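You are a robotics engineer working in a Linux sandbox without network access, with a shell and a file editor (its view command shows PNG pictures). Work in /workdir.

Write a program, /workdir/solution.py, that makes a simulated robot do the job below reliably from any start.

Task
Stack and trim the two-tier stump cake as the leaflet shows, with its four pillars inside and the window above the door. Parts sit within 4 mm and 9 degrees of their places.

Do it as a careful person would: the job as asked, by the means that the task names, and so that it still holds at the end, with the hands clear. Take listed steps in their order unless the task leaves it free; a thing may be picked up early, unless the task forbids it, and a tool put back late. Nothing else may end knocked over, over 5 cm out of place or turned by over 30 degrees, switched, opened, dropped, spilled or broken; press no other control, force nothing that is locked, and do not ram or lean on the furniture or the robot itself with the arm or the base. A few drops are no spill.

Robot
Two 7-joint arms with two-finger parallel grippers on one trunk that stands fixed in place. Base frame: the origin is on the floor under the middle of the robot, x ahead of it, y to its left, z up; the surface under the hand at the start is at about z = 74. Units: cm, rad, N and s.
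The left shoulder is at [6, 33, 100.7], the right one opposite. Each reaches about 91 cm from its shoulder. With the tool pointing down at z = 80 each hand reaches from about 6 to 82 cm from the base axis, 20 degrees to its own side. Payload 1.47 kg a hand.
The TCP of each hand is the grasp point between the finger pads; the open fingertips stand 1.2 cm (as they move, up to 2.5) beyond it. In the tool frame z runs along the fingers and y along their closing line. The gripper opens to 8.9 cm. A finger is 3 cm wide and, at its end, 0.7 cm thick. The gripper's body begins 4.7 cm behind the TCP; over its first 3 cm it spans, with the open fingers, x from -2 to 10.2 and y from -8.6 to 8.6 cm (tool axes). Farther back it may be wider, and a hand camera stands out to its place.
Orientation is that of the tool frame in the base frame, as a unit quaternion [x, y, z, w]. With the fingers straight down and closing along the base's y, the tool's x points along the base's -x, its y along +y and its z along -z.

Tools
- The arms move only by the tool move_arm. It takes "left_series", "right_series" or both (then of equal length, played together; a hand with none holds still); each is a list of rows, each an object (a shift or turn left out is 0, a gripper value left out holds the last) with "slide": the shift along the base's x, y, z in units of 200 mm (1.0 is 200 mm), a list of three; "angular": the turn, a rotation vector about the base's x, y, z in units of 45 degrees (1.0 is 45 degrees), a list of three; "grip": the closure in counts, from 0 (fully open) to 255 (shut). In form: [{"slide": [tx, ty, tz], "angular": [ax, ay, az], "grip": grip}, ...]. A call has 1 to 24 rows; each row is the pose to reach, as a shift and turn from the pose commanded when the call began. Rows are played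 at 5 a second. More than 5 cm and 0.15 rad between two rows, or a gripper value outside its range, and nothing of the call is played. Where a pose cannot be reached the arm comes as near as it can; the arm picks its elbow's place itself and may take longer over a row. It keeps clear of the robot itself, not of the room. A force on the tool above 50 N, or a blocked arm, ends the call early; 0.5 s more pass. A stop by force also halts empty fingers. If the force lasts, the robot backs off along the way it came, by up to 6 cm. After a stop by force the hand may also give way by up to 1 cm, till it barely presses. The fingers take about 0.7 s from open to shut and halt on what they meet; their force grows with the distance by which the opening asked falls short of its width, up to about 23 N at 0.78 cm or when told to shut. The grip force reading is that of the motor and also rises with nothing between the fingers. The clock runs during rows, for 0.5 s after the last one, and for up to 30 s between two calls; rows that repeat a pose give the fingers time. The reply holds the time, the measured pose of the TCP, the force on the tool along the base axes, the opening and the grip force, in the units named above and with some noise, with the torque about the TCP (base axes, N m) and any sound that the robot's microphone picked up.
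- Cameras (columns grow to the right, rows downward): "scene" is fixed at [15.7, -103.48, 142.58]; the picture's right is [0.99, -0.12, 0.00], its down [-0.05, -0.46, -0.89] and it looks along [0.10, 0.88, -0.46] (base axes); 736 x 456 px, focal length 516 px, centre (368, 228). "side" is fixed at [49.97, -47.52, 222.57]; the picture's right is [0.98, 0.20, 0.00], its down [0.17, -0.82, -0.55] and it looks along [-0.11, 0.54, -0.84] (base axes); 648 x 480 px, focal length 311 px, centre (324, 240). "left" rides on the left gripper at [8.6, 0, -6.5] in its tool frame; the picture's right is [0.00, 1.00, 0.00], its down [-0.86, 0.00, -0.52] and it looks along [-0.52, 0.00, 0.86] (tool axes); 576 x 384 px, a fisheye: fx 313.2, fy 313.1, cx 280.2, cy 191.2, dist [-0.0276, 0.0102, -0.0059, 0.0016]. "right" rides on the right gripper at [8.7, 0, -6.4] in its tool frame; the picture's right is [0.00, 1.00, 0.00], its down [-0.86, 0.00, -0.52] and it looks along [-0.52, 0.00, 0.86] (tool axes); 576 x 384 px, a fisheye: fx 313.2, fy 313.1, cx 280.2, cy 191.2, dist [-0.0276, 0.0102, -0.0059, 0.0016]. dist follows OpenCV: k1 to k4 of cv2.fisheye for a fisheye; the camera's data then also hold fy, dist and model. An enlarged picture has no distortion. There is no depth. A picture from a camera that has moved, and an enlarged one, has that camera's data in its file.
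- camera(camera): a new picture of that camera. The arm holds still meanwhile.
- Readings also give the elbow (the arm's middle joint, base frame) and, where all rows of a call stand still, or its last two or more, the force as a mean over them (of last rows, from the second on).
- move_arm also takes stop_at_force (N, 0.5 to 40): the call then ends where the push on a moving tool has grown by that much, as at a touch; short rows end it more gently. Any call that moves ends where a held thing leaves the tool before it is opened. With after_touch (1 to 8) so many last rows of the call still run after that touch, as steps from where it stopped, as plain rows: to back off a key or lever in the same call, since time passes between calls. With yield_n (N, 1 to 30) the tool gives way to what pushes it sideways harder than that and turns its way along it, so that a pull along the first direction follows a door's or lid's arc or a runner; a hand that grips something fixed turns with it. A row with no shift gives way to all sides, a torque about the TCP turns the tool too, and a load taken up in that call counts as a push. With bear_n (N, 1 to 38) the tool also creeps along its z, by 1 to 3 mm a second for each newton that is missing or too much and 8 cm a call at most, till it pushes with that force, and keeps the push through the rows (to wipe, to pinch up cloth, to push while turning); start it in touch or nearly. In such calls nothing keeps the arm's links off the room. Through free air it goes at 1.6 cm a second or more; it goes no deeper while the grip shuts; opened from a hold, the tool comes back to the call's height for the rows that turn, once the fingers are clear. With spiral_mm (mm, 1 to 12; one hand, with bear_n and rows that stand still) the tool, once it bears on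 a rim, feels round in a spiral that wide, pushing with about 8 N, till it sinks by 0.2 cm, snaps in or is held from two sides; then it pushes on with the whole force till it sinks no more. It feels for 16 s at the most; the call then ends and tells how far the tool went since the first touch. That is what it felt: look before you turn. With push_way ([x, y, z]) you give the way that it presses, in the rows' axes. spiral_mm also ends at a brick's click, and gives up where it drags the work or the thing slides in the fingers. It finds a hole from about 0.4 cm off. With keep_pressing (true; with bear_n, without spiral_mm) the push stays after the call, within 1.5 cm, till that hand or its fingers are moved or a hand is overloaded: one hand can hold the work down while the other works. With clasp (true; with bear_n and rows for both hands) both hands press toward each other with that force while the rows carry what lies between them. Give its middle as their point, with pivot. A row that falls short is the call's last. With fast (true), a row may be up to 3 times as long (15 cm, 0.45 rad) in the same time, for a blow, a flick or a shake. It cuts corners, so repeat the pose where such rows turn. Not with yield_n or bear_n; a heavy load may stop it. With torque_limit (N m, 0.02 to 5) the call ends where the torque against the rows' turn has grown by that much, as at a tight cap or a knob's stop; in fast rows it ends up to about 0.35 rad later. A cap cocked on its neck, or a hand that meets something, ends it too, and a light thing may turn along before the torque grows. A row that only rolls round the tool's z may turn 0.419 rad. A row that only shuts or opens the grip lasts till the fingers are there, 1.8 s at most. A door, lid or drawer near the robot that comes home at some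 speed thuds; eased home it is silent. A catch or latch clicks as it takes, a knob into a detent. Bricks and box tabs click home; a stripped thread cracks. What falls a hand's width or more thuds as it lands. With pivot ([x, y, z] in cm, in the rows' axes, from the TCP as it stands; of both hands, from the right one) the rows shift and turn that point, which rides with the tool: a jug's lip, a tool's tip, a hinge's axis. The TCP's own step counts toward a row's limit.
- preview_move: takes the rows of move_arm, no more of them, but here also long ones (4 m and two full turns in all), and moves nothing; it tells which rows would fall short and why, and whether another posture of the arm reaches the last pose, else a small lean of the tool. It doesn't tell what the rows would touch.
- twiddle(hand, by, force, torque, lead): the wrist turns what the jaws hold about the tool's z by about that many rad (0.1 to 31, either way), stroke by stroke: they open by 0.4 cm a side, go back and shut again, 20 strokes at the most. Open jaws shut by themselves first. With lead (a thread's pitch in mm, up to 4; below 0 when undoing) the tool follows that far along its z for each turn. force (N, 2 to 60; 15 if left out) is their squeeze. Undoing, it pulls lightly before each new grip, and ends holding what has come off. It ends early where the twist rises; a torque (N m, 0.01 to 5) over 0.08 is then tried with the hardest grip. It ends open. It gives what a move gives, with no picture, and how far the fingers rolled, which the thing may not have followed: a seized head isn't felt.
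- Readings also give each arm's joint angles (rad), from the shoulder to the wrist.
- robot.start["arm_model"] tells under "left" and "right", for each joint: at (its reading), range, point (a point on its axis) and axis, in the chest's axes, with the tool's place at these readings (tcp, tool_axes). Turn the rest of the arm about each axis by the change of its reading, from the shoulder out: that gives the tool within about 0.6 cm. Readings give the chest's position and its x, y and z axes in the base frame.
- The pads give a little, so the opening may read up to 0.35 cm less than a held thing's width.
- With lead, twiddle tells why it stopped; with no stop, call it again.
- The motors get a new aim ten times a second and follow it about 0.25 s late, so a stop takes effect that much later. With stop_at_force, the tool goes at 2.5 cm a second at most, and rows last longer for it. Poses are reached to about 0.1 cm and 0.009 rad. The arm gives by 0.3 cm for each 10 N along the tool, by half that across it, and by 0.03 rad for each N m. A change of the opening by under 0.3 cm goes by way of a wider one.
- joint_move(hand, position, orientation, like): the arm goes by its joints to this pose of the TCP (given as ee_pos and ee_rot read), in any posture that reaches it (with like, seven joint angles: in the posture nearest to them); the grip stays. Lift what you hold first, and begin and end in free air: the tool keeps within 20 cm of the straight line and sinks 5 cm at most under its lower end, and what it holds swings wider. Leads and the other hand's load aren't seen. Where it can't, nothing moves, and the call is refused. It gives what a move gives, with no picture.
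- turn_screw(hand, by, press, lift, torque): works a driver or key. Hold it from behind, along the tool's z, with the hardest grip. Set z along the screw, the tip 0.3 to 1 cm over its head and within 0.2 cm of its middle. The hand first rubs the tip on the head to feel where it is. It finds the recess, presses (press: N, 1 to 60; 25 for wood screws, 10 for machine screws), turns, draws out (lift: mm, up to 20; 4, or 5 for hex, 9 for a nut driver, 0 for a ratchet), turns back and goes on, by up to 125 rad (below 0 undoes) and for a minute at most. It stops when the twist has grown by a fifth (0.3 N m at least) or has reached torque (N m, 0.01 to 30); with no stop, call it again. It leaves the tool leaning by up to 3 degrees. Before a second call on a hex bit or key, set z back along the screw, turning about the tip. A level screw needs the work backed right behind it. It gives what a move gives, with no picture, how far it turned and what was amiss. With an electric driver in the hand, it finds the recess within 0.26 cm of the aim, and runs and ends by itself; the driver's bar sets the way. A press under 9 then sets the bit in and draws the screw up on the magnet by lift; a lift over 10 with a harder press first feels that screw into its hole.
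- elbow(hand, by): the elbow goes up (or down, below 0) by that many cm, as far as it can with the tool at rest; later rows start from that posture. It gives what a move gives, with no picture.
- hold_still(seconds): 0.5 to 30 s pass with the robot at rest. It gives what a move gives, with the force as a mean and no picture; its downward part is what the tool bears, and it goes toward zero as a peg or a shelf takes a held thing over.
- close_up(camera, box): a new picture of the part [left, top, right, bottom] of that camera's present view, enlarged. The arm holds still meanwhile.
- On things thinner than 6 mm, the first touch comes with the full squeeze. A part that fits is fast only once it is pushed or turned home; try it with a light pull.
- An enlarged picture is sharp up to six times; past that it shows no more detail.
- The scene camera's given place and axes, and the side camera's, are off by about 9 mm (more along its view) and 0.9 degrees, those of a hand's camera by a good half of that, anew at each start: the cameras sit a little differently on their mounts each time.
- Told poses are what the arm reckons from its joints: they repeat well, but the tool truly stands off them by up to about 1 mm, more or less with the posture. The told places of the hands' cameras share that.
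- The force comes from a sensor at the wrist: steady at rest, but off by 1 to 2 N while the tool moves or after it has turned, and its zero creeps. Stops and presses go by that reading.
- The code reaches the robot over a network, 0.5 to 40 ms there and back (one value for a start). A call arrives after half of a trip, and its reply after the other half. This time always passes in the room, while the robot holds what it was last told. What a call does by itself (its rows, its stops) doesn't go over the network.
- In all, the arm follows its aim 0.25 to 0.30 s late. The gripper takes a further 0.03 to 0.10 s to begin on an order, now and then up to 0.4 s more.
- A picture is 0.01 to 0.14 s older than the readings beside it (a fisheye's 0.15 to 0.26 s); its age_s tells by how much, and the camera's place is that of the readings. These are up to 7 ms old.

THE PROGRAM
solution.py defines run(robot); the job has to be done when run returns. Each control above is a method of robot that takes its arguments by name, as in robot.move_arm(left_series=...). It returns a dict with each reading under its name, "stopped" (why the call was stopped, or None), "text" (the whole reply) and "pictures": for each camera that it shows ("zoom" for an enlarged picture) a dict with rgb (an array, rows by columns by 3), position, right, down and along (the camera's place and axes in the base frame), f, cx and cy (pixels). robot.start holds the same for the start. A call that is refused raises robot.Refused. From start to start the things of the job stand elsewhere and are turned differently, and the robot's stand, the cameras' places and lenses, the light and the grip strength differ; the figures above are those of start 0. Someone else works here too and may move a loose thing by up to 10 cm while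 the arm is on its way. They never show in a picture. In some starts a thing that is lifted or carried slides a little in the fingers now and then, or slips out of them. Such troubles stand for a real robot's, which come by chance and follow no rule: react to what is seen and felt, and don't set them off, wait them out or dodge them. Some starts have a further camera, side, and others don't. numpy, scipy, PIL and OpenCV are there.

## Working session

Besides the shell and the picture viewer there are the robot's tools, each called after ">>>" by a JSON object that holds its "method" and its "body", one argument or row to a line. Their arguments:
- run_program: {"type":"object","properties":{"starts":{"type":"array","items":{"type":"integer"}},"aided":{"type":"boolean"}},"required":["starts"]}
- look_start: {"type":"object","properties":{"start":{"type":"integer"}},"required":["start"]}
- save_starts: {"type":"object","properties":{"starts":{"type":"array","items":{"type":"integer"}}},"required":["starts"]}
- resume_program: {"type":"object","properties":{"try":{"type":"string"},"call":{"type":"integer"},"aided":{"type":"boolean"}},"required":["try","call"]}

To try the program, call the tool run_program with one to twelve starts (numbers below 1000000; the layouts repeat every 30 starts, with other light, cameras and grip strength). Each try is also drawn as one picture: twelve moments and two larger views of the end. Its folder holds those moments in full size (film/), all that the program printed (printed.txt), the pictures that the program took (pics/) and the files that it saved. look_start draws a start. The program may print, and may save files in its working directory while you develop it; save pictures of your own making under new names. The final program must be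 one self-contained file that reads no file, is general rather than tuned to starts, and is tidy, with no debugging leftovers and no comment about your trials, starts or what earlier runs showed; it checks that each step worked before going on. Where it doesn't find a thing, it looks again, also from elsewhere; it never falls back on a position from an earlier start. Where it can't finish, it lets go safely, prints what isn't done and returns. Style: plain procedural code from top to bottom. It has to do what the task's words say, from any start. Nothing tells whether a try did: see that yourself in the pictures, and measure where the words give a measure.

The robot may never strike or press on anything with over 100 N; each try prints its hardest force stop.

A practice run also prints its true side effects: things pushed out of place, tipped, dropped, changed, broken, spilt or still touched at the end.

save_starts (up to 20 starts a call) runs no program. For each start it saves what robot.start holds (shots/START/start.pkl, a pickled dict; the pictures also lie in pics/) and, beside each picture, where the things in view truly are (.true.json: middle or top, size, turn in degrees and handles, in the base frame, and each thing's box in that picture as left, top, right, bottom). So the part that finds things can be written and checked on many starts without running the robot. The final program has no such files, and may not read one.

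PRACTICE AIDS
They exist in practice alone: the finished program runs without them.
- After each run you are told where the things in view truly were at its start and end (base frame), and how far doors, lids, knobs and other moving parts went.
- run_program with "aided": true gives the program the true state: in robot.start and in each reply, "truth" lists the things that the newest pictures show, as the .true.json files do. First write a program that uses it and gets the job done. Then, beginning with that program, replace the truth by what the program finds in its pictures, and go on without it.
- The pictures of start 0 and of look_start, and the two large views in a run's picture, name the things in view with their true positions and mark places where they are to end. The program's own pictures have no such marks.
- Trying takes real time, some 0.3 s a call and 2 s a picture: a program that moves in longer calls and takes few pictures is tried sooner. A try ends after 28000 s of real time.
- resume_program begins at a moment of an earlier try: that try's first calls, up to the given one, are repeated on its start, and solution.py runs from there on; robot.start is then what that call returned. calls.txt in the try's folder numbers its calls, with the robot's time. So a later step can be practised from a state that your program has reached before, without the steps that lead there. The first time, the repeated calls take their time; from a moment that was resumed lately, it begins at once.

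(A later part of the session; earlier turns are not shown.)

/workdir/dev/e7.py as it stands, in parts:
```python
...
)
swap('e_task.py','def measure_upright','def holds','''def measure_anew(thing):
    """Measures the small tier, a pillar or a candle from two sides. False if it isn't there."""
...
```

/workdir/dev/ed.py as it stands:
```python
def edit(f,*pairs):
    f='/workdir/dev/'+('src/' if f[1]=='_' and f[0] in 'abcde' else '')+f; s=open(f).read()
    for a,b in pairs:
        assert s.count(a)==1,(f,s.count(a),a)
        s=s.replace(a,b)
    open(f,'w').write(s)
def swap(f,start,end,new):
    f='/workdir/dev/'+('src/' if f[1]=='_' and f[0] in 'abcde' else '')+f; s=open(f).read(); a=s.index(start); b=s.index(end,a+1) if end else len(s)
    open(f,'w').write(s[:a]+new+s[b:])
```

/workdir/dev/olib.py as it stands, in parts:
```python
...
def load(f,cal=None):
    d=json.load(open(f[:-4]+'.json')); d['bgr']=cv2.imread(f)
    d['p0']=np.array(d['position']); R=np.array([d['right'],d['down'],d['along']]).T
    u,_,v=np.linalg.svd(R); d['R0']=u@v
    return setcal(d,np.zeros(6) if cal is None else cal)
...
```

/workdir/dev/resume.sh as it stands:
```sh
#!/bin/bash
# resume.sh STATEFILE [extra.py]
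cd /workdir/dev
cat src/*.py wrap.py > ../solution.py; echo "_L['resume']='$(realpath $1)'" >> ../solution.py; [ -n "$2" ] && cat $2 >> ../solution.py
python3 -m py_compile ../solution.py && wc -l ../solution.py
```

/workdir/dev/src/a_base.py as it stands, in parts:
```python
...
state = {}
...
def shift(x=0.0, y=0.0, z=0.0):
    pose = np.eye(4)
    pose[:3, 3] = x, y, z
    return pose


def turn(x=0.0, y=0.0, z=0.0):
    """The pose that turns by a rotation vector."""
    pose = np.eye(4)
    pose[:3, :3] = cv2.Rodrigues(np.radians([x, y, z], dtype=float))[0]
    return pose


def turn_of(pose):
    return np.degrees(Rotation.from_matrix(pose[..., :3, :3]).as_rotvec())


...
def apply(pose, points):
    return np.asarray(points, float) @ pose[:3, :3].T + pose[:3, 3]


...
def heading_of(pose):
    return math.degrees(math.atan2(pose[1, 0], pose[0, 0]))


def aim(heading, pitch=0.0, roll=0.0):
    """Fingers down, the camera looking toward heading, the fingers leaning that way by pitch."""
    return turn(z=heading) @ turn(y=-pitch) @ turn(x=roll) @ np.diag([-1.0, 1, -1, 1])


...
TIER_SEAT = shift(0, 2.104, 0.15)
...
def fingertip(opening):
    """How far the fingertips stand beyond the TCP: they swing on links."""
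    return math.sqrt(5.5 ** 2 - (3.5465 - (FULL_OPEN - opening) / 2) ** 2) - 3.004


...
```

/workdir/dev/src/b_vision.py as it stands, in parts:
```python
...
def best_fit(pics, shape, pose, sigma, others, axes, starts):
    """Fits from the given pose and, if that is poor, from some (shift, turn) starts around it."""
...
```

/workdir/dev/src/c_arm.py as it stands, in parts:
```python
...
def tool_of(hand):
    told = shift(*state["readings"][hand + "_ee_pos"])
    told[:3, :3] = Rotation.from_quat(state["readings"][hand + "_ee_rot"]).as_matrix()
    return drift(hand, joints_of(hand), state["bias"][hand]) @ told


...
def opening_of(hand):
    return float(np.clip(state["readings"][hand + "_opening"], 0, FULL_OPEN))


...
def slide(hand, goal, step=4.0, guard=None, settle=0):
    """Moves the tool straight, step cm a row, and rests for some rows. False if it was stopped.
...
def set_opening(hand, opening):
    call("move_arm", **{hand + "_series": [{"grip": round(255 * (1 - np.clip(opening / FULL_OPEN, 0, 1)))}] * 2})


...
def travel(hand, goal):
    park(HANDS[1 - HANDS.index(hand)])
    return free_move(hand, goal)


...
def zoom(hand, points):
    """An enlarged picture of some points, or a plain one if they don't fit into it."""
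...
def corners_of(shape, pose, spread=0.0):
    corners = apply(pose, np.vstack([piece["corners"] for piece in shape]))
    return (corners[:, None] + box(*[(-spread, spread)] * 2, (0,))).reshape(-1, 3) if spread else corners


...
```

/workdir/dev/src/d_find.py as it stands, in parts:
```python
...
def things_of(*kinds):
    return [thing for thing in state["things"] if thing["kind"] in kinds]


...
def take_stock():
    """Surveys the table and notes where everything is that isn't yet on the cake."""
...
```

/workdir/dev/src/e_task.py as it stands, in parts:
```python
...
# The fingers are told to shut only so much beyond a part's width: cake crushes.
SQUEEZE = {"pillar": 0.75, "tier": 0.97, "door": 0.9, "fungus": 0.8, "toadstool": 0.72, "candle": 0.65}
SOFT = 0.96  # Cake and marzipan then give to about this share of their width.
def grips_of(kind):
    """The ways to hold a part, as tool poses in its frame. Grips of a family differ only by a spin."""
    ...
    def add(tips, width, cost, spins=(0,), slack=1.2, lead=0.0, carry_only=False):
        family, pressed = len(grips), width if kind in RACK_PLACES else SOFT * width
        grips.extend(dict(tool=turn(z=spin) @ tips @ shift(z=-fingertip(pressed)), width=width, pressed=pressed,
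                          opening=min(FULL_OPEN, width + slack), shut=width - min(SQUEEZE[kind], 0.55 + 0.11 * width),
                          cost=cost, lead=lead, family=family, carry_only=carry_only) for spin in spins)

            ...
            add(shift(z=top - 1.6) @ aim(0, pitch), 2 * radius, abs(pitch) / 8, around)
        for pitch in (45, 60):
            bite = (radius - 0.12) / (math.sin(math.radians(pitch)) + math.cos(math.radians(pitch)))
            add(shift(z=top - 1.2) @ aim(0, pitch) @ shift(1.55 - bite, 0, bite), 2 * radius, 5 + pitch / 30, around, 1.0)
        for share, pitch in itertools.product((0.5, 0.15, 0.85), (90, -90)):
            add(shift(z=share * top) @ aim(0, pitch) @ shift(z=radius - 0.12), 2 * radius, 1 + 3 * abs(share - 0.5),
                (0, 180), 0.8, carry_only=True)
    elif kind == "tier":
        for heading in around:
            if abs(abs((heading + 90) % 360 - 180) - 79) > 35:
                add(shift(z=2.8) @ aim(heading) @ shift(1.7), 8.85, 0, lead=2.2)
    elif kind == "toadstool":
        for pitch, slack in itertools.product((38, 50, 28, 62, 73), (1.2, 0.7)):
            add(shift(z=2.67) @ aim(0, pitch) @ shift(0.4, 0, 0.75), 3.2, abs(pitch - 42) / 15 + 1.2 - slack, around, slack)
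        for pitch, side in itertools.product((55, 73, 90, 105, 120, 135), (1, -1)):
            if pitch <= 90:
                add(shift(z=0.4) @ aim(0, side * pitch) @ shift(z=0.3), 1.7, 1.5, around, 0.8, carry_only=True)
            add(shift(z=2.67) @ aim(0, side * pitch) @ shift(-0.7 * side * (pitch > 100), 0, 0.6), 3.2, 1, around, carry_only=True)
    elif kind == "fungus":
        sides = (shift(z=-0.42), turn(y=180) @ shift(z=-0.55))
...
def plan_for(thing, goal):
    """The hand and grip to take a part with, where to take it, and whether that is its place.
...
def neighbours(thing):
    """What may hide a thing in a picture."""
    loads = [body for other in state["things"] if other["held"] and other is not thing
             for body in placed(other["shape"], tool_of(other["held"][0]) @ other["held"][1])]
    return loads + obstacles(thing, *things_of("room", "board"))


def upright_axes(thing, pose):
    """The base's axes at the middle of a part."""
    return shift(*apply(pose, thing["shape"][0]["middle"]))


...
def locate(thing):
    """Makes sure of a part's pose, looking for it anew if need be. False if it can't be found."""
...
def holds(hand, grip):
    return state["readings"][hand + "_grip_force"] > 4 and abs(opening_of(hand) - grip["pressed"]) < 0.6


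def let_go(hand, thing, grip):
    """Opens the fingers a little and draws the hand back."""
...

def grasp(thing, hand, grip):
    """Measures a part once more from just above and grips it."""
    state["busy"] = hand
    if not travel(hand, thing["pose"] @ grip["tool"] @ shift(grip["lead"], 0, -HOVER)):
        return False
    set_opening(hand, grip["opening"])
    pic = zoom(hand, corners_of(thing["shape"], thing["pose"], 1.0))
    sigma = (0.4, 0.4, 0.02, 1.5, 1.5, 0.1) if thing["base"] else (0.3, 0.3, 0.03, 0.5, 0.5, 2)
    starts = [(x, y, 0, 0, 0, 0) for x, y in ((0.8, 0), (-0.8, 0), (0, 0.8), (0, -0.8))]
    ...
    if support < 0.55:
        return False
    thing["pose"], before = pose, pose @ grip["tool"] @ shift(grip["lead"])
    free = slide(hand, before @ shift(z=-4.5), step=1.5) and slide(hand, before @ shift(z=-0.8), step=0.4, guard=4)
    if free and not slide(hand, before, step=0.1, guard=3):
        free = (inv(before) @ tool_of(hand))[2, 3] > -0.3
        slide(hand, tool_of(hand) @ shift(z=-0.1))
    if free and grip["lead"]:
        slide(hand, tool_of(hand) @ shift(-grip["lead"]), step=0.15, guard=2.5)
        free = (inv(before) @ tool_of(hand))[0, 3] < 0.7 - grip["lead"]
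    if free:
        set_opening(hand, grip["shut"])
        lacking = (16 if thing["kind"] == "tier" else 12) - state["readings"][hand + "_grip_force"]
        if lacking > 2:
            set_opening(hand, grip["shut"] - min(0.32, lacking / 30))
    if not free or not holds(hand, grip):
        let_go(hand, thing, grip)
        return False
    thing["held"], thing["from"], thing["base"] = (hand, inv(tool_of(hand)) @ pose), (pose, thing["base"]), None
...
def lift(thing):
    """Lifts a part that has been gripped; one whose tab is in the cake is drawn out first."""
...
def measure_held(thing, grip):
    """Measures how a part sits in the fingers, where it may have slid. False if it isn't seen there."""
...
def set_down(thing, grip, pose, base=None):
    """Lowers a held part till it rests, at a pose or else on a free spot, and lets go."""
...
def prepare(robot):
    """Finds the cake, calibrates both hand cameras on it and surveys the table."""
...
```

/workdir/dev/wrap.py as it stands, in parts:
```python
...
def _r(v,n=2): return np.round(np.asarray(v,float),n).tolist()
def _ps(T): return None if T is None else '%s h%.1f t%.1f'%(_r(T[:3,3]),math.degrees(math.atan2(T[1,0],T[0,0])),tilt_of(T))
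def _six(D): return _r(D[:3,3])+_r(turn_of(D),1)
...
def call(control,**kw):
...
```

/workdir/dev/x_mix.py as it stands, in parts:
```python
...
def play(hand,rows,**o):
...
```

View /workdir/pics/m1.png

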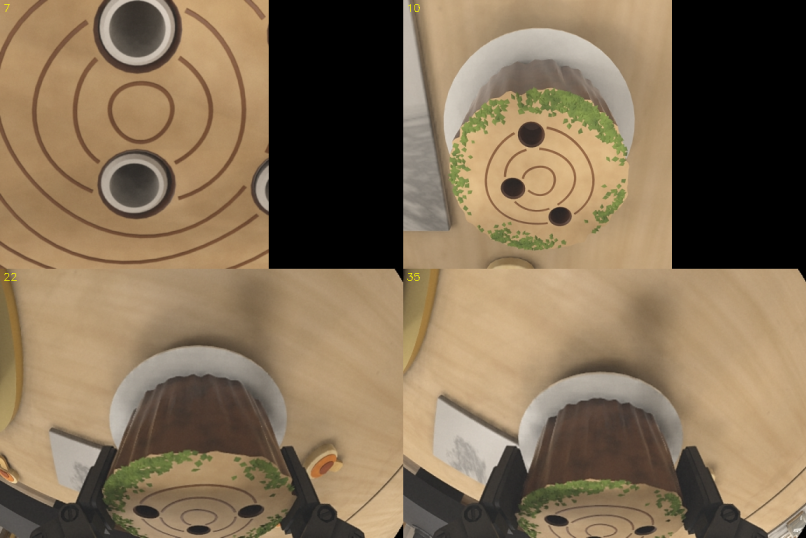

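```bash
cd /workdir/dev; cat > x_tier.py <<'EOF'
def _tt(h):
    r=call('camera',camera=h); T=r['truth']; T=T['things'] if isinstance(T,dict) else T
    t=[t for t in T if 'small' in t['name']]
    return t[0] if t else None
def _run0(robot):
    prepare(robot)
    cake,tier=things_of('cake')[0],things_of('tier')[0]
    locate(tier); h='right'; R=lambda: state['readings']
    for heading,side in [(x,0) for x in (330,300,295,290,285,280,275,270,265,260,245,240,235,210)]+[(270,.2),(270,-.2),(240,.2),(240,-.2),(300,.35),(300,-.35)]:
        G=shift(z=2.8)@aim(heading)@shift(z=-fingertip(8.5))
        if not travel(h,tier['pose']@G@shift(3.9,0,-7)): print(heading,'no travel'); continue
        pic=zoom(h,corners_of(tier['shape'],tier['pose'],1.0))
        tier['pose'],sup=best_fit([pic],tier['shape'],tier['pose'],(0.3,0.3,0.03,0.5,0.5,2),neighbours(tier),upright_axes(tier,tier['pose']),[])
        C=tier['pose']@G@shift(y=side); t0=_tt(h)
        slide(h,C@shift(3.9),step=0.7,guard=4)
        ok=slide(h,C@shift(0.3),step=0.15,guard=2.5,settle=2)
        t=_tt(h); at=(inv(C)@tool_of(h))[0,3]
        set_opening(h,7.88); o,g=opening_of(h),R()[h+'_grip_force']; set_opening(h,8.88)
        slide(h,C@shift(3.9),step=0.7); slide(h,C@shift(3.9,0,-7),step=1.5,settle=2); t2=_tt(h)
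        print(heading,side,'at %.1f'%at,ok,'before',_r(apply(inv(C),t0['centre'])[:2]),'in',_r(apply(inv(C),t['centre'])[:2]),'out',_r(apply(inv(C),t2['centre'])[:2]),'yaw %.0f'%heading_of(tier['pose']),t0['yaw'],t['yaw'],t2['yaw'],'open %.2f gf %.1f'%(o,g))
        tier['pose']=shift(t2['centre'][0]-tier['pose'][0,3],t2['centre'][1]-tier['pose'][1,3])@tier['pose']
        things_of('ring')[0]['pose']=shift(*tier['pose'][:2,3],state['table'])
EOF
./resume.sh ../runs/022_start69/state_0169.pkl x_tier.py
```

```text
1937 ../solution.py
```

>>> {"method": "resume_program", "body": {
  "try": "022_start69",
  "call": 169,
  "aided": true
}}

```text
start 69: the program ran to its end; ended at 618 s after 246 calls; force stops 0; side effects: none; picture: runs/024_start69/film.png
truly, at the start (base frame, cm): large stump tier middle [59.0, 9.9, 79.1], turned -96.0 degrees; cake pillar middle [63.5, 50.8, 79.1], turned -86.0 degrees; cake pillar middle [63.9, 45.6, 79.1], turned -86.0 degrees; cake pillar middle [64.2, 40.4, 79.1], turned -86.0 degrees; cake pillar middle [64.6, 35.2, 79.1], turned -86.0 degrees; small stump tier middle [60.0, -20.3, 80.6], turned -72.0 degrees; beeswax candle middle [58.2, 45.6, 78.2], turned -86.0 degrees; beeswax candle middle [58.5, 41.6, 78.2], turned -86.0 degrees; beeswax candle middle [58.8, 37.6, 78.2], turned -86.0 degrees; marzipan toadstool middle [70.3, 27.4, 75.0], turned 94.0 degrees; marzipan toadstool middle [75.0, 43.0, 75.0], turned -108.0 degrees; marzipan shelf fungus middle [46.1, -38.3, 74.7], turned -41.0 degrees; marzipan shelf fungus middle [38.8, 4.9, 74.7], turned -88.0 degrees; marzipan shelf fungus middle [57.3, -36.9, 74.7], turned 178.0 degrees; marzipan fairy door middle [39.7, 15.9, 76.6], turned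 -176.0 degrees; marble marzipan board middle [47.2, -18.5, 74.4], turned -90.0 degrees
truly, at the end (base frame, cm): large stump tier middle [59.0, 9.9, 79.1], turned -96.0 degrees; cake pillar middle [63.3, 11.5, 79.8], turned -69.0 degrees; cake pillar middle [62.8, 7.3, 79.8], turned -110.0 degrees; cake pillar middle [59.1, 12.0, 79.8], turned -126.0 degrees; cake pillar middle [58.6, 7.8, 79.8], turned -167.0 degrees; small stump tier middle [55.7, -25.6, 80.6], turned -50.0 degrees; beeswax candle middle [58.5, 41.6, 78.2], turned -86.0 degrees; marzipan toadstool middle [70.3, 27.4, 75.0], turned 94.0 degrees; marzipan toadstool middle [75.0, 43.0, 75.0], turned -108.0 degrees; marzipan shelf fungus middle [46.1, -38.3, 74.7], turned -41.0 degrees; marzipan shelf fungus middle [38.8, 4.9, 74.7], turned -88.0 degrees; marzipan shelf fungus middle [57.3, -36.9, 74.7], turned 178.0 degrees; marzipan fairy door middle [39.7, 15.9, 76.6], turned -176.0 degrees; pastry ring middle [56.0, -25.4, 76.0], turned -61.0 degrees; marble marzipan board middle [47.0, -18.5, 74.4], turned -91.0 degrees; marble door board middle [48.2, 35.0, 74.4], turned -90.0 degrees
330 0 at 0.2 True before [0.09, 0.04] in [-0.03, -0.04] out [0.07, -0.06] yaw -72 -72.0 -73.0 -72.0 open 8.32 gf 15.4
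300 0 at 0.3 True before [0.09, -0.12] in [0.02, -0.06] out [0.09, 0.02] yaw -73 -72.0 -72.0 -72.0 open 8.32 gf 14.7
295 0 at 0.3 True before [0.09, -0.05] in [-0.9, -0.0] out [-0.83, 0.07] yaw -73 -72.0 -73.0 -74.0 open 8.40 gf 15.3
290 0 at 1.9 False before [0.02, -0.1] in [-0.18, 0.01] out [-0.18, 0.01] yaw -74 -74.0 -72.0 -71.0 open 8.32 gf 12.7
285 0 at 1.8 False before [-0.0, -0.11] in [-0.14, -0.08] out [-0.19, -0.0] yaw -72 -71.0 -71.0 -71.0 open 8.32 gf 16.0
280 0 at 1.1 False before [-0.04, -0.07] in [-0.45, 0.04] out [-0.4, -0.05] yaw -71 -71.0 -69.0 -68.0 open 8.40 gf 15.7
275 0 at 0.3 True before [0.02, -0.1] in [-0.34, -0.06] out [-0.25, -0.01] yaw -68 -68.0 -66.0 -65.0 open 8.36 gf 15.2
270 0 at 0.7 False before [0.03, -0.05] in [-0.14, 0.09] out [-0.14, 0.09] yaw -65 -65.0 -63.0 -63.0 open 8.36 gf 15.7
265 0 at 0.4 False before [-0.02, -0.08] in [-1.04, 0.05] out [-0.98, 0.18] yaw -64 -63.0 -61.0 -63.0 open 8.45 gf 15.1
260 0 at 0.3 True before [-0.1, -0.1] in [-1.27, -0.05] out [-1.07, 0.01] yaw -63 -63.0 -60.0 -61.0 open 8.47 gf 16.9
245 0 at 0.3 True before [-0.04, -0.09] in [-0.25, -0.01] out [-0.15, 0.0] yaw -61 -61.0 -58.0 -57.0 open 8.36 gf 15.2
240 0 at 0.3 True before [0.01, -0.17] in [-0.49, 0.01] out [-0.49, 0.01] yaw -57 -57.0 -55.0 -55.0 open 8.36 gf 14.9
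235 0 at 2.0 False before [-0.09, -0.12] in [-0.29, -0.02] out [-0.29, 0.08] yaw -55 -55.0 -52.0 -51.0 open 8.28 gf 12.1
210 0 at 2.5 False before [-0.16, -0.09] in [-0.19, -0.18] out [-0.29, -0.15] yaw -51 -51.0 -49.0 -47.0 open 8.16 gf 8.9
270 0.2 at 2.6 False before [0.02, -0.29] in [-0.04, -0.08] out [-0.18, -0.07] yaw -47 -47.0 -45.0 -43.0 open 8.16 gf 7.5
270 -0.2 at 2.5 False before [0.03, 0.13] in [-0.19, 0.19] out [-0.19, 0.19] yaw -43 -43.0 -46.0 -48.0 open 8.16 gf 7.9
240 0.2 at 2.9 False before [-0.06, -0.29] in [-0.06, -0.29] out [-0.11, -0.1] yaw -48 -48.0 -47.0 -48.0 open 8.00 gf 3.7
240 -0.2 at 2.5 False before [0.02, 0.04] in [0.02, 0.04] out [0.04, -0.06] yaw -48 -48.0 -49.0 -48.0 open 8.32 gf 12.8
300 0.35 at 0.3 True before [0.09, -0.34] in [-1.14, 0.07] out [-0.92, 0.1] yaw -48 -48.0 -43.0 -44.0 open 8.40 gf 15.7
300 -0.35 at 2.3 False before [-0.01, 0.37] in [-0.35, 0.25] out [-0.47, 0.18] yaw -45 -44.0 -48.0 -50.0 open 8.16 gf 9.3
calls 246 sim 618 real 284 robot 280 flags 0 []
```

```bash
cd /workdir/dev; cat > x_t2.py <<'EOF'
def _tt(h):
    r=call('camera',camera=h); T=r['truth']; T=T['things'] if isinstance(T,dict) else T
    t=[t for t in T if 'small' in t['name']]
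    return t[0] if t else None
def _run0(robot):
    prepare(robot); h='right'; R=lambda: state['readings']
    calls,_=_pk.load(open('/workdir/runs/022_start69/calls.pkl','rb'))
    rows=calls[190][1]['right_series']; T0=tool_of(h)
    P=[shift(*(T0[:3,3]+np.array(r['slide'])*20))@turn(*np.array(r['angular'])*45)@shift(*-T0[:3,3])@T0 for r in rows]
    def show(tag):
        t=_tt(h); print(tag,R()['time_s'],_ps(tool_of(h)),'in tool',t and _r(apply(inv(tool_of(h)),t['centre'])),t and t['tilt'],'open',opening_of(h),R()[h+'_grip_force'],R()[h+'_wrist_force'])
    show('start')
    for k in range(0,24,6):
        here=tool_of(h); ok=play(h,[(p[:3,3]-here[:3,3],turn_of(p@inv(here))) for p in P[k:k+6]]); show('%d %s'%(k,ok))
    for k in range(2):
        call('hold_still',seconds=8); show('hold')
    for k in range(4):
        here=tool_of(h); Q=P[::-1] if k%2==0 else P
        ok=play(h,[(p[:3,3]-here[:3,3],turn_of(p@inv(here))) for p in Q]); show('again %s'%ok)
EOF
./resume.sh ../runs/022_start69/state_0169.pkl x_t2.py
```

```text
1934 ../solution.py
```

>>> {"method": "resume_program", "body": {
  "try": "022_start69",
  "call": 190,
  "aided": true
}}

```text
start 69: the program ran to its end; ended at 343 s after 21 calls; force stops 0; side effects: none; picture: runs/025_start69/film.png
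truly, at the start (base frame, cm): large stump tier middle [59.0, 9.9, 79.1], turned -96.0 degrees; cake pillar middle [63.5, 50.8, 79.1], turned -86.0 degrees; cake pillar middle [63.9, 45.6, 79.1], turned -86.0 degrees; cake pillar middle [64.2, 40.4, 79.1], turned -86.0 degrees; cake pillar middle [64.6, 35.2, 79.1], turned -86.0 degrees; small stump tier middle [60.0, -20.3, 80.6], turned -72.0 degrees; beeswax candle middle [58.2, 45.6, 78.2], turned -86.0 degrees; beeswax candle middle [58.5, 41.6, 78.2], turned -86.0 degrees; beeswax candle middle [58.8, 37.6, 78.2], turned -86.0 degrees; marzipan toadstool middle [70.3, 27.4, 75.0], turned 94.0 degrees; marzipan toadstool middle [75.0, 43.0, 75.0], turned -108.0 degrees; marzipan shelf fungus middle [46.1, -38.3, 74.7], turned -41.0 degrees; marzipan shelf fungus middle [38.8, 4.9, 74.7], turned -88.0 degrees; marzipan shelf fungus middle [57.3, -36.9, 74.7], turned 178.0 degrees; marzipan fairy door middle [39.7, 15.9, 76.6], turned -176.0 degrees; marble marzipan board middle [47.2, -18.5, 74.4], turned -90.0 degrees
truly, at the end (base frame, cm): large stump tier middle [59.0, 9.9, 79.1], turned -96.0 degrees; cake pillar middle [63.3, 11.5, 79.8], turned -69.0 degrees; cake pillar middle [62.8, 7.3, 79.8], turned -110.0 degrees; cake pillar middle [59.1, 12.0, 79.8], turned -126.0 degrees; cake pillar middle [58.6, 7.8, 79.8], turned -167.0 degrees; small stump tier middle [59.3, -7.7, 77.6], turned 30.0 degrees; beeswax candle middle [58.5, 41.6, 78.2], turned -86.0 degrees; marzipan toadstool middle [70.3, 27.4, 75.0], turned 94.0 degrees; marzipan toadstool middle [75.0, 43.0, 75.0], turned -108.0 degrees; marzipan shelf fungus middle [46.1, -38.3, 74.7], turned -41.0 degrees; marzipan shelf fungus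 middle [38.8, 4.9, 74.7], turned -88.0 degrees; marzipan shelf fungus middle [57.3, -36.9, 74.7], turned 178.0 degrees; marzipan fairy door middle [39.7, 15.9, 76.6], turned -176.0 degrees; pastry ring middle [60.0, -20.2, 76.0], turned -72.0 degrees; marble marzipan board middle [47.2, -18.5, 74.4], turned -90.0 degrees; stump cake leaflet middle [85.2, 11.2, 87.3], turned -90.0 degrees
start 303.6 [58.53, -21.43, 88.16] h-146.7 t179.5 in tool [-1.89, 0.01, 1.65] 0 open 8.36 13.9 [0.1, 0.0, -3.2]
0 True 305.4 [59.18, -18.08, 89.85] h-110.3 t177.6 in tool [-1.94, 0.0, 1.62] 2 open 8.36 14.7 [0.0, 0.3, -3.4]
6 True 307.2 [59.56, -14.72, 91.22] h-75.6 t175.2 in tool [-1.95, -0.0, 1.61] 4 open 8.36 14.4 [0.3, 0.0, -3.0]
12 True 309.1 [59.59, -11.13, 93.02] h-39.4 t173.1 in tool [-1.92, -0.01, 1.61] 6 open 8.36 15.1 [0.2, 0.1, -3.1]
18 True 310.9 [59.47, -7.75, 94.66] h-4.3 t170.5 in tool [-1.95, 0.09, 1.67] 9 open 8.36 14.6 [0.2, 0.1, -2.8]
hold 319.5 [59.48, -7.76, 94.66] h-4.4 t170.5 in tool [-1.96, 0.09, 1.67] 9 open 8.36 14.1 [0.3, 0.1, -3.0]
hold 328.0 [59.48, -7.76, 94.66] h-4.4 t170.5 in tool [-1.96, 0.09, 1.67] 9 open 8.36 14.3 [0.2, 0.2, -2.7]
again True 333.5 [58.72, -20.89, 88.45] h-139.7 t179.0 in tool [-1.9, -0.02, 1.64] 1 open 8.36 14.5 [0.1, 0.2, -3.1]
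again True 338.9 [59.42, -7.72, 94.69] h-4.4 t170.6 in tool [-1.89, 0.02, 1.61] 9 open 8.36 15.0 [0.2, 0.0, -3.0]
again False 343.2 [59.49, -16.99, 90.43] h-98.1 t176.3 in tool [-9.46, 2.26, 12.5] 180 open 7.8 0.0 [0.2, 0.1, 0.3]
again False 343.2 [59.49, -16.99, 90.43] h-98.1 t176.3 in tool [-9.46, 2.26, 12.5] 180 open 7.8 0.0 [0.2, 0.1, 0.3]
calls 21 sim 343 real 54 robot 37 flags 1 ['REFUSED move_arm row 1 steps farther than a row can; nothing']
```

```bash
cd /workdir/dev; cat > e8.py <<'EOF'
from ed import *
edit('e_task.py',
('''        for heading in around:
            if abs(abs((heading + 90) % 360 - 180) - 79) > 35:
                add(shift(z=2.8) @ aim(heading) @ shift(1.7), 8.85, 0, lead=2.2)
''','''        for heading in (60, 90, 120, 210, 240, 270, 300, 330):  # Across flats of its twelve sides, and off the window.
            add(shift(z=2.8) @ aim(heading) @ shift(1.0), 8.69, 0, lead=2.9)
'''),
('"tier": 0.97,','"tier": 0.81,'),
('''        slide(hand, tool_of(hand) @ shift(-grip["lead"]), step=0.15, guard=2.5)
        free = (inv(before) @ tool_of(hand))[0, 3] < 0.7 - grip["lead"]
''','''        free = straddle(hand, grip)
'''),
('''def grasp(thing, hand, grip):''','''def straddle(hand, grip):
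    """Slides the fingers sideways over a part that barely fits between them, once a light pinch has centred it."""
    start = tool_of(hand)
    slide(hand, start @ shift(-0.8), step=0.2, settle=1)
    set_opening(hand, grip["width"] - 0.75)
    set_opening(hand, grip["opening"])
    centred = tool_of(hand)
    slide(hand, centred @ shift(-grip["lead"] - (inv(start) @ centred)[0, 3]), step=0.15, guard=5)
    return (inv(start) @ tool_of(hand))[0, 3] < 0.7 - grip["lead"]


def grasp(thing, hand, grip):'''))
EOF
python3 e8.py; cat > x_tier.py <<'EOF'
def _tt(h):
    r=call('camera',camera=h); T=r['truth']; T=T['things'] if isinstance(T,dict) else T
    t=[t for t in T if 'small' in t['name']]
    return t[0] if t else None
def _run0(robot):
    prepare(robot)
    cake,tier=things_of('cake')[0],things_of('tier')[0]
    locate(tier); h='right'; R=lambda: state['readings']
    for heading,side,yaw in [(330,0,0),(300,0,0),(270,0,0),(240,0,0),(270,.2,0),(270,-.2,0),(240,.2,2),(240,-.2,2),(300,.3,-2),(300,-.3,-2),(330,.1,3),(330,-.1,-3)]:
        G=shift(z=2.8)@aim(heading)@shift(z=-fingertip(8.34)); grip=grips_of('tier')[0]
        if not travel(h,tier['pose']@G@shift(3.9,0,-7)): print(heading,'no travel'); continue
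        pic=zoom(h,corners_of(tier['shape'],tier['pose'],1.0))
        tier['pose'],sup=best_fit([pic],tier['shape'],tier['pose'],(0.3,0.3,0.03,0.5,0.5,2),neighbours(tier),upright_axes(tier,tier['pose']),[])
        C=tier['pose']@turn(z=yaw)@G@shift(y=side); t0=_tt(h)
        slide(h,C@shift(3.9),step=0.7,guard=4)
        ok=straddle(h,grip)
        t=_tt(h); at=(inv(C)@tool_of(h))[0,3]
        set_opening(h,7.88); o,g=opening_of(h),R()[h+'_grip_force']; set_opening(h,8.88)
        slide(h,tool_of(h)@shift(2.9),step=0.7); slide(h,C@shift(3.9,0,-7),step=1.5,settle=2); t2=_tt(h)
        print(heading,side,yaw,'at %.1f'%at,ok,'before',_r(apply(inv(C),t0['centre'])[:2]),'in',_r(apply(inv(C),t['centre'])[:2]),'out',_r(apply(inv(C),t2['centre'])[:2]),'yaw %.0f'%heading_of(tier['pose']),t0['yaw'],t['yaw'],t2['yaw'],'open %.2f gf %.1f'%(o,g))
        tier['pose']=shift(t2['centre'][0]-tier['pose'][0,3],t2['centre'][1]-tier['pose'][1,3])@tier['pose']@turn(z=t2['yaw']-heading_of(tier['pose']))
        things_of('ring')[0]['pose']=shift(*tier['pose'][:2,3],state['table'])
EOF
./resume.sh ../runs/022_start69/state_0169.pkl x_tier.py
```

```text
1946 ../solution.py
```

>>> {"method": "resume_program", "body": {
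  "try": "022_start69",
  "call": 169,
  "aided": true
}}

```text
start 69: the program ran to its end; ended at 529 s after 186 calls; force stops 0; side effects: none; picture: runs/026_start69/film.png
truly, at the start (base frame, cm): large stump tier middle [59.0, 9.9, 79.1], turned -96.0 degrees; cake pillar middle [63.5, 50.8, 79.1], turned -86.0 degrees; cake pillar middle [63.9, 45.6, 79.1], turned -86.0 degrees; cake pillar middle [64.2, 40.4, 79.1], turned -86.0 degrees; cake pillar middle [64.6, 35.2, 79.1], turned -86.0 degrees; small stump tier middle [60.0, -20.3, 80.6], turned -72.0 degrees; beeswax candle middle [58.2, 45.6, 78.2], turned -86.0 degrees; beeswax candle middle [58.5, 41.6, 78.2], turned -86.0 degrees; beeswax candle middle [58.8, 37.6, 78.2], turned -86.0 degrees; marzipan toadstool middle [70.3, 27.4, 75.0], turned 94.0 degrees; marzipan toadstool middle [75.0, 43.0, 75.0], turned -108.0 degrees; marzipan shelf fungus middle [46.1, -38.3, 74.7], turned -41.0 degrees; marzipan shelf fungus middle [38.8, 4.9, 74.7], turned -88.0 degrees; marzipan shelf fungus middle [57.3, -36.9, 74.7], turned 178.0 degrees; marzipan fairy door middle [39.7, 15.9, 76.6], turned -176.0 degrees; marble marzipan board middle [47.2, -18.5, 74.4], turned -90.0 degrees
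truly, at the end (base frame, cm): large stump tier middle [59.0, 9.9, 79.1], turned -96.0 degrees; cake pillar middle [63.3, 11.5, 79.8], turned -69.0 degrees; cake pillar middle [62.8, 7.3, 79.8], turned -110.0 degrees; cake pillar middle [59.1, 12.0, 79.8], turned -126.0 degrees; cake pillar middle [58.6, 7.8, 79.8], turned -167.0 degrees; small stump tier middle [58.1, -23.3, 80.6], turned -73.0 degrees; beeswax candle middle [58.5, 41.6, 78.2], turned -86.0 degrees; marzipan toadstool middle [70.3, 27.4, 75.0], turned 94.0 degrees; marzipan toadstool middle [75.0, 43.0, 75.0], turned -108.0 degrees; marzipan shelf fungus middle [46.1, -38.3, 74.7], turned -41.0 degrees; marzipan shelf fungus middle [38.8, 4.9, 74.7], turned -88.0 degrees; marzipan shelf fungus middle [57.3, -36.9, 74.7], turned 178.0 degrees; marzipan fairy door middle [39.7, 15.9, 76.6], turned -176.0 degrees; pastry ring middle [58.2, -23.2, 76.0], turned -75.0 degrees; marble marzipan board middle [47.2, -18.5, 74.4], turned -90.0 degrees; stump cake leaflet middle [85.2, 11.2, 87.3], turned -90.0 degrees
330 0 0 at 1.0 True before [0.06, 0.02] in [-0.76, -0.01] out [-0.76, -0.01] yaw -72 -72.0 -72.0 -71.0 open 8.32 gf 13.4
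300 0 0 at 1.0 True before [0.06, 0.0] in [-0.22, -0.02] out [-0.22, -0.02] yaw -72 -71.0 -71.0 -72.0 open 8.32 gf 12.6
270 0 0 at 1.0 True before [0.02, -0.08] in [-0.14, 0.08] out [-0.14, 0.08] yaw -72 -72.0 -72.0 -72.0 open 8.32 gf 12.8
240 0 0 at 1.0 True before [-0.03, -0.08] in [-0.32, -0.02] out [-0.32, -0.02] yaw -72 -72.0 -72.0 -72.0 open 8.32 gf 12.6
270 0.2 0 at 1.0 True before [0.01, -0.35] in [-0.21, -0.0] out [-0.24, 0.09] yaw -72 -72.0 -72.0 -72.0 open 8.32 gf 13.2
270 -0.2 0 at 1.0 True before [-0.02, 0.14] in [-0.18, -0.02] out [-0.18, -0.02] yaw -72 -72.0 -72.0 -72.0 open 8.32 gf 13.1
240 0.2 2 at 1.0 True before [-0.09, -0.35] in [-0.34, -0.0] out [-0.34, -0.0] yaw -72 -72.0 -71.0 -71.0 open 8.32 gf 13.0
240 -0.2 2 at 0.9 True before [-0.1, 0.06] in [-0.22, -0.02] out [-0.22, -0.02] yaw -71 -71.0 -71.0 -71.0 open 8.32 gf 14.8
300 0.3 -2 at 1.0 True before [-0.02, -0.35] in [-0.24, -0.0] out [-0.24, -0.0] yaw -72 -71.0 -72.0 -73.0 open 8.36 gf 13.4
300 -0.3 -2 at 1.1 True before [0.06, 0.21] in [-0.36, 0.07] out [-0.36, 0.07] yaw -73 -73.0 -73.0 -74.0 open 8.32 gf 13.2
330 0.1 3 at 1.0 True before [0.04, -0.12] in [-0.26, -0.07] out [-0.26, -0.07] yaw -74 -74.0 -73.0 -72.0 open 8.36 gf 13.3
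330 -0.1 -3 at 1.1 True before [0.07, 0.13] in [-0.25, 0.11] out [-0.25, 0.11] yaw -72 -72.0 -73.0 -73.0 open 8.32 gf 15.4
calls 186 sim 529 real 184 robot 181 flags 0 []
```

```bash
cd /workdir/dev; cat > e9.py <<'EOF'
from ed import *
edit('e_task.py',
('shift(1.0), 8.69, 0, lead=2.9)','shift(0.7), 8.69, 0, lead=3.2)'),
('''    centred = tool_of(hand)
    slide(hand, centred @ shift(-grip["lead"] - (inv(start) @ centred)[0, 3]), step=0.15, guard=5)
''','''    slide(hand, tool_of(hand) @ shift(0.6 - grip["lead"]), step=0.15, guard=5)
'''),
('''        free = straddle(hand, grip)
''','''        free = straddle(hand, grip)
        pose = pose @ shift(*(inv(pose) @ tool_of(hand) - grip["tool"])[:2, 3]) if free else pose
'''))
EOF
python3 e9.py; cat > x_t2.py <<'EOF'
def _tt(h):
    r=call('camera',camera=h); T=r['truth']; T=T['things'] if isinstance(T,dict) else T
    t=[t for t in T if 'small' in t['name']]
    return t[0] if t else None
def _run0(robot):
    prepare(robot); R=lambda: state['readings']
    cake,tier=things_of('cake')[0],things_of('tier')[0]
    for rep in range(2):
        if not locate(tier): return
        plan=plan_for(tier,cake['pose']@TIER_SEAT); h,grip=plan['hand'],plan['grip']
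        print(grasp(tier,h,grip),lift(tier),measure_held(tier,grip),_six(inv(grip['tool'])@inv(tier['held'][1])))
        def show(tag):
            t=_tt(h); print(tag,R()['time_s'],'in tool',t and _r(apply(inv(tool_of(h)),t['centre'])),t and t['tilt'],'open',opening_of(h),R()[h+'_grip_force'])
        A=tool_of(h); B=shift(*A[:3,3])@shift(-3,8,6)@turn(z=100)@turn(x=8)@shift(*-A[:3,3])@A
        show('start')
        for k in range(24):
            ok=slide(h,B if k%2==0 else A,step=0.6)
            if k%4==3 or not ok: show('%d %s'%(k,ok))
            if not ok: break
        if holds(h,grip): set_down(tier,grip,*tier['from'])
        else: let_go(h,tier,grip); take_stock()
EOF
./resume.sh ../runs/022_start69/state_0169.pkl x_t2.py
```

```text
1945 ../solution.py
```

>>> {"method": "resume_program", "body": {
  "try": "022_start69",
  "call": 169,
  "aided": true
}}

```text
start 69: the program ran to its end; ended at 566 s after 121 calls; force stops 0; side effects: none; picture: runs/027_start69/film.png
truly, at the start (base frame, cm): large stump tier middle [59.0, 9.9, 79.1], turned -96.0 degrees; cake pillar middle [63.5, 50.8, 79.1], turned -86.0 degrees; cake pillar middle [63.9, 45.6, 79.1], turned -86.0 degrees; cake pillar middle [64.2, 40.4, 79.1], turned -86.0 degrees; cake pillar middle [64.6, 35.2, 79.1], turned -86.0 degrees; small stump tier middle [60.0, -20.3, 80.6], turned -72.0 degrees; beeswax candle middle [58.2, 45.6, 78.2], turned -86.0 degrees; beeswax candle middle [58.5, 41.6, 78.2], turned -86.0 degrees; beeswax candle middle [58.8, 37.6, 78.2], turned -86.0 degrees; marzipan toadstool middle [70.3, 27.4, 75.0], turned 94.0 degrees; marzipan toadstool middle [75.0, 43.0, 75.0], turned -108.0 degrees; marzipan shelf fungus middle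 [46.1, -38.3, 74.7], turned -41.0 degrees; marzipan shelf fungus middle [38.8, 4.9, 74.7], turned -88.0 degrees; marzipan shelf fungus middle [57.3, -36.9, 74.7], turned 178.0 degrees; marzipan fairy door middle [39.7, 15.9, 76.6], turned -176.0 degrees; marble marzipan board middle [47.2, -18.5, 74.4], turned -90.0 degrees
truly, at the end (base frame, cm): large stump tier middle [59.0, 9.9, 79.1], turned -96.0 degrees; cake pillar middle [63.3, 11.5, 79.8], turned -69.0 degrees; cake pillar middle [62.8, 7.3, 79.8], turned -110.0 degrees; cake pillar middle [59.1, 12.0, 79.8], turned -126.0 degrees; cake pillar middle [58.6, 7.8, 79.8], turned -167.0 degrees; small stump tier middle [60.0, -20.1, 80.6], turned -74.0 degrees; beeswax candle middle [58.5, 41.6, 78.2], turned -86.0 degrees; marzipan toadstool middle [70.3, 27.4, 75.0], turned 94.0 degrees; marzipan toadstool middle [75.0, 43.0, 75.0], turned -108.0 degrees; marzipan shelf fungus middle [46.1, -38.3, 74.7], turned -41.0 degrees; marzipan shelf fungus middle [38.8, 4.9, 74.7], turned -88.0 degrees; marzipan shelf fungus middle [57.3, -36.9, 74.7], turned 178.0 degrees; marzipan fairy door middle [39.7, 15.9, 76.6], turned -176.0 degrees; pastry ring middle [59.8, -20.0, 76.0], turned -72.0 degrees; marble marzipan board middle [47.2, -18.5, 74.4], turned -90.0 degrees; stump cake leaflet middle [85.2, 11.2, 87.3], turned -90.0 degrees
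True True True [0.44, -0.16, -0.08, 0.7, 0.2, 0.3]
start 309.9 in tool [-1.31, -0.02, 1.81] 0 open 8.23 14.8
3 True 326.8 in tool [-1.29, -0.02, 1.73] 0 open 8.23 15.1
7 True 343.6 in tool [-1.29, -0.08, 1.66] 0 open 8.23 14.7
11 True 360.5 in tool [-1.25, 0.01, 1.72] 0 open 8.23 14.1
15 True 377.2 in tool [-1.32, 0.01, 1.67] 1 open 8.23 14.9
19 True 394.3 in tool [-1.34, 0.03, 1.75] 0 open 8.23 14.5
23 True 411.2 in tool [-1.29, 0.05, 1.72] 1 open 8.23 14.8
True True True [0.04, -0.16, -0.11, 0.1, -0.1, 0.1]
start 454.5 in tool [-0.82, 0.0, 1.78] 0 open 8.23 14.7
3 True 471.4 in tool [-0.83, -0.01, 1.83] 0 open 8.23 14.3
7 True 488.2 in tool [-0.73, 0.03, 2.42] 2 open 8.23 14.7
11 True 505.1 in tool [-0.77, -0.01, 2.38] 2 open 8.23 13.9
15 True 521.9 in tool [-0.88, 0.03, 2.94] 1 open 8.23 14.5
19 True 538.7 in tool [-0.97, 0.01, 2.94] 0 open 8.23 15.0
23 True 555.5 in tool [-0.69, 0.0, 2.89] 0 open 8.23 14.7
calls 121 sim 566 real 245 robot 240 flags 1 ['measure_held -> False ERR [-0.15, -0.06, 1.2] yaw -73/-73 ti']
```

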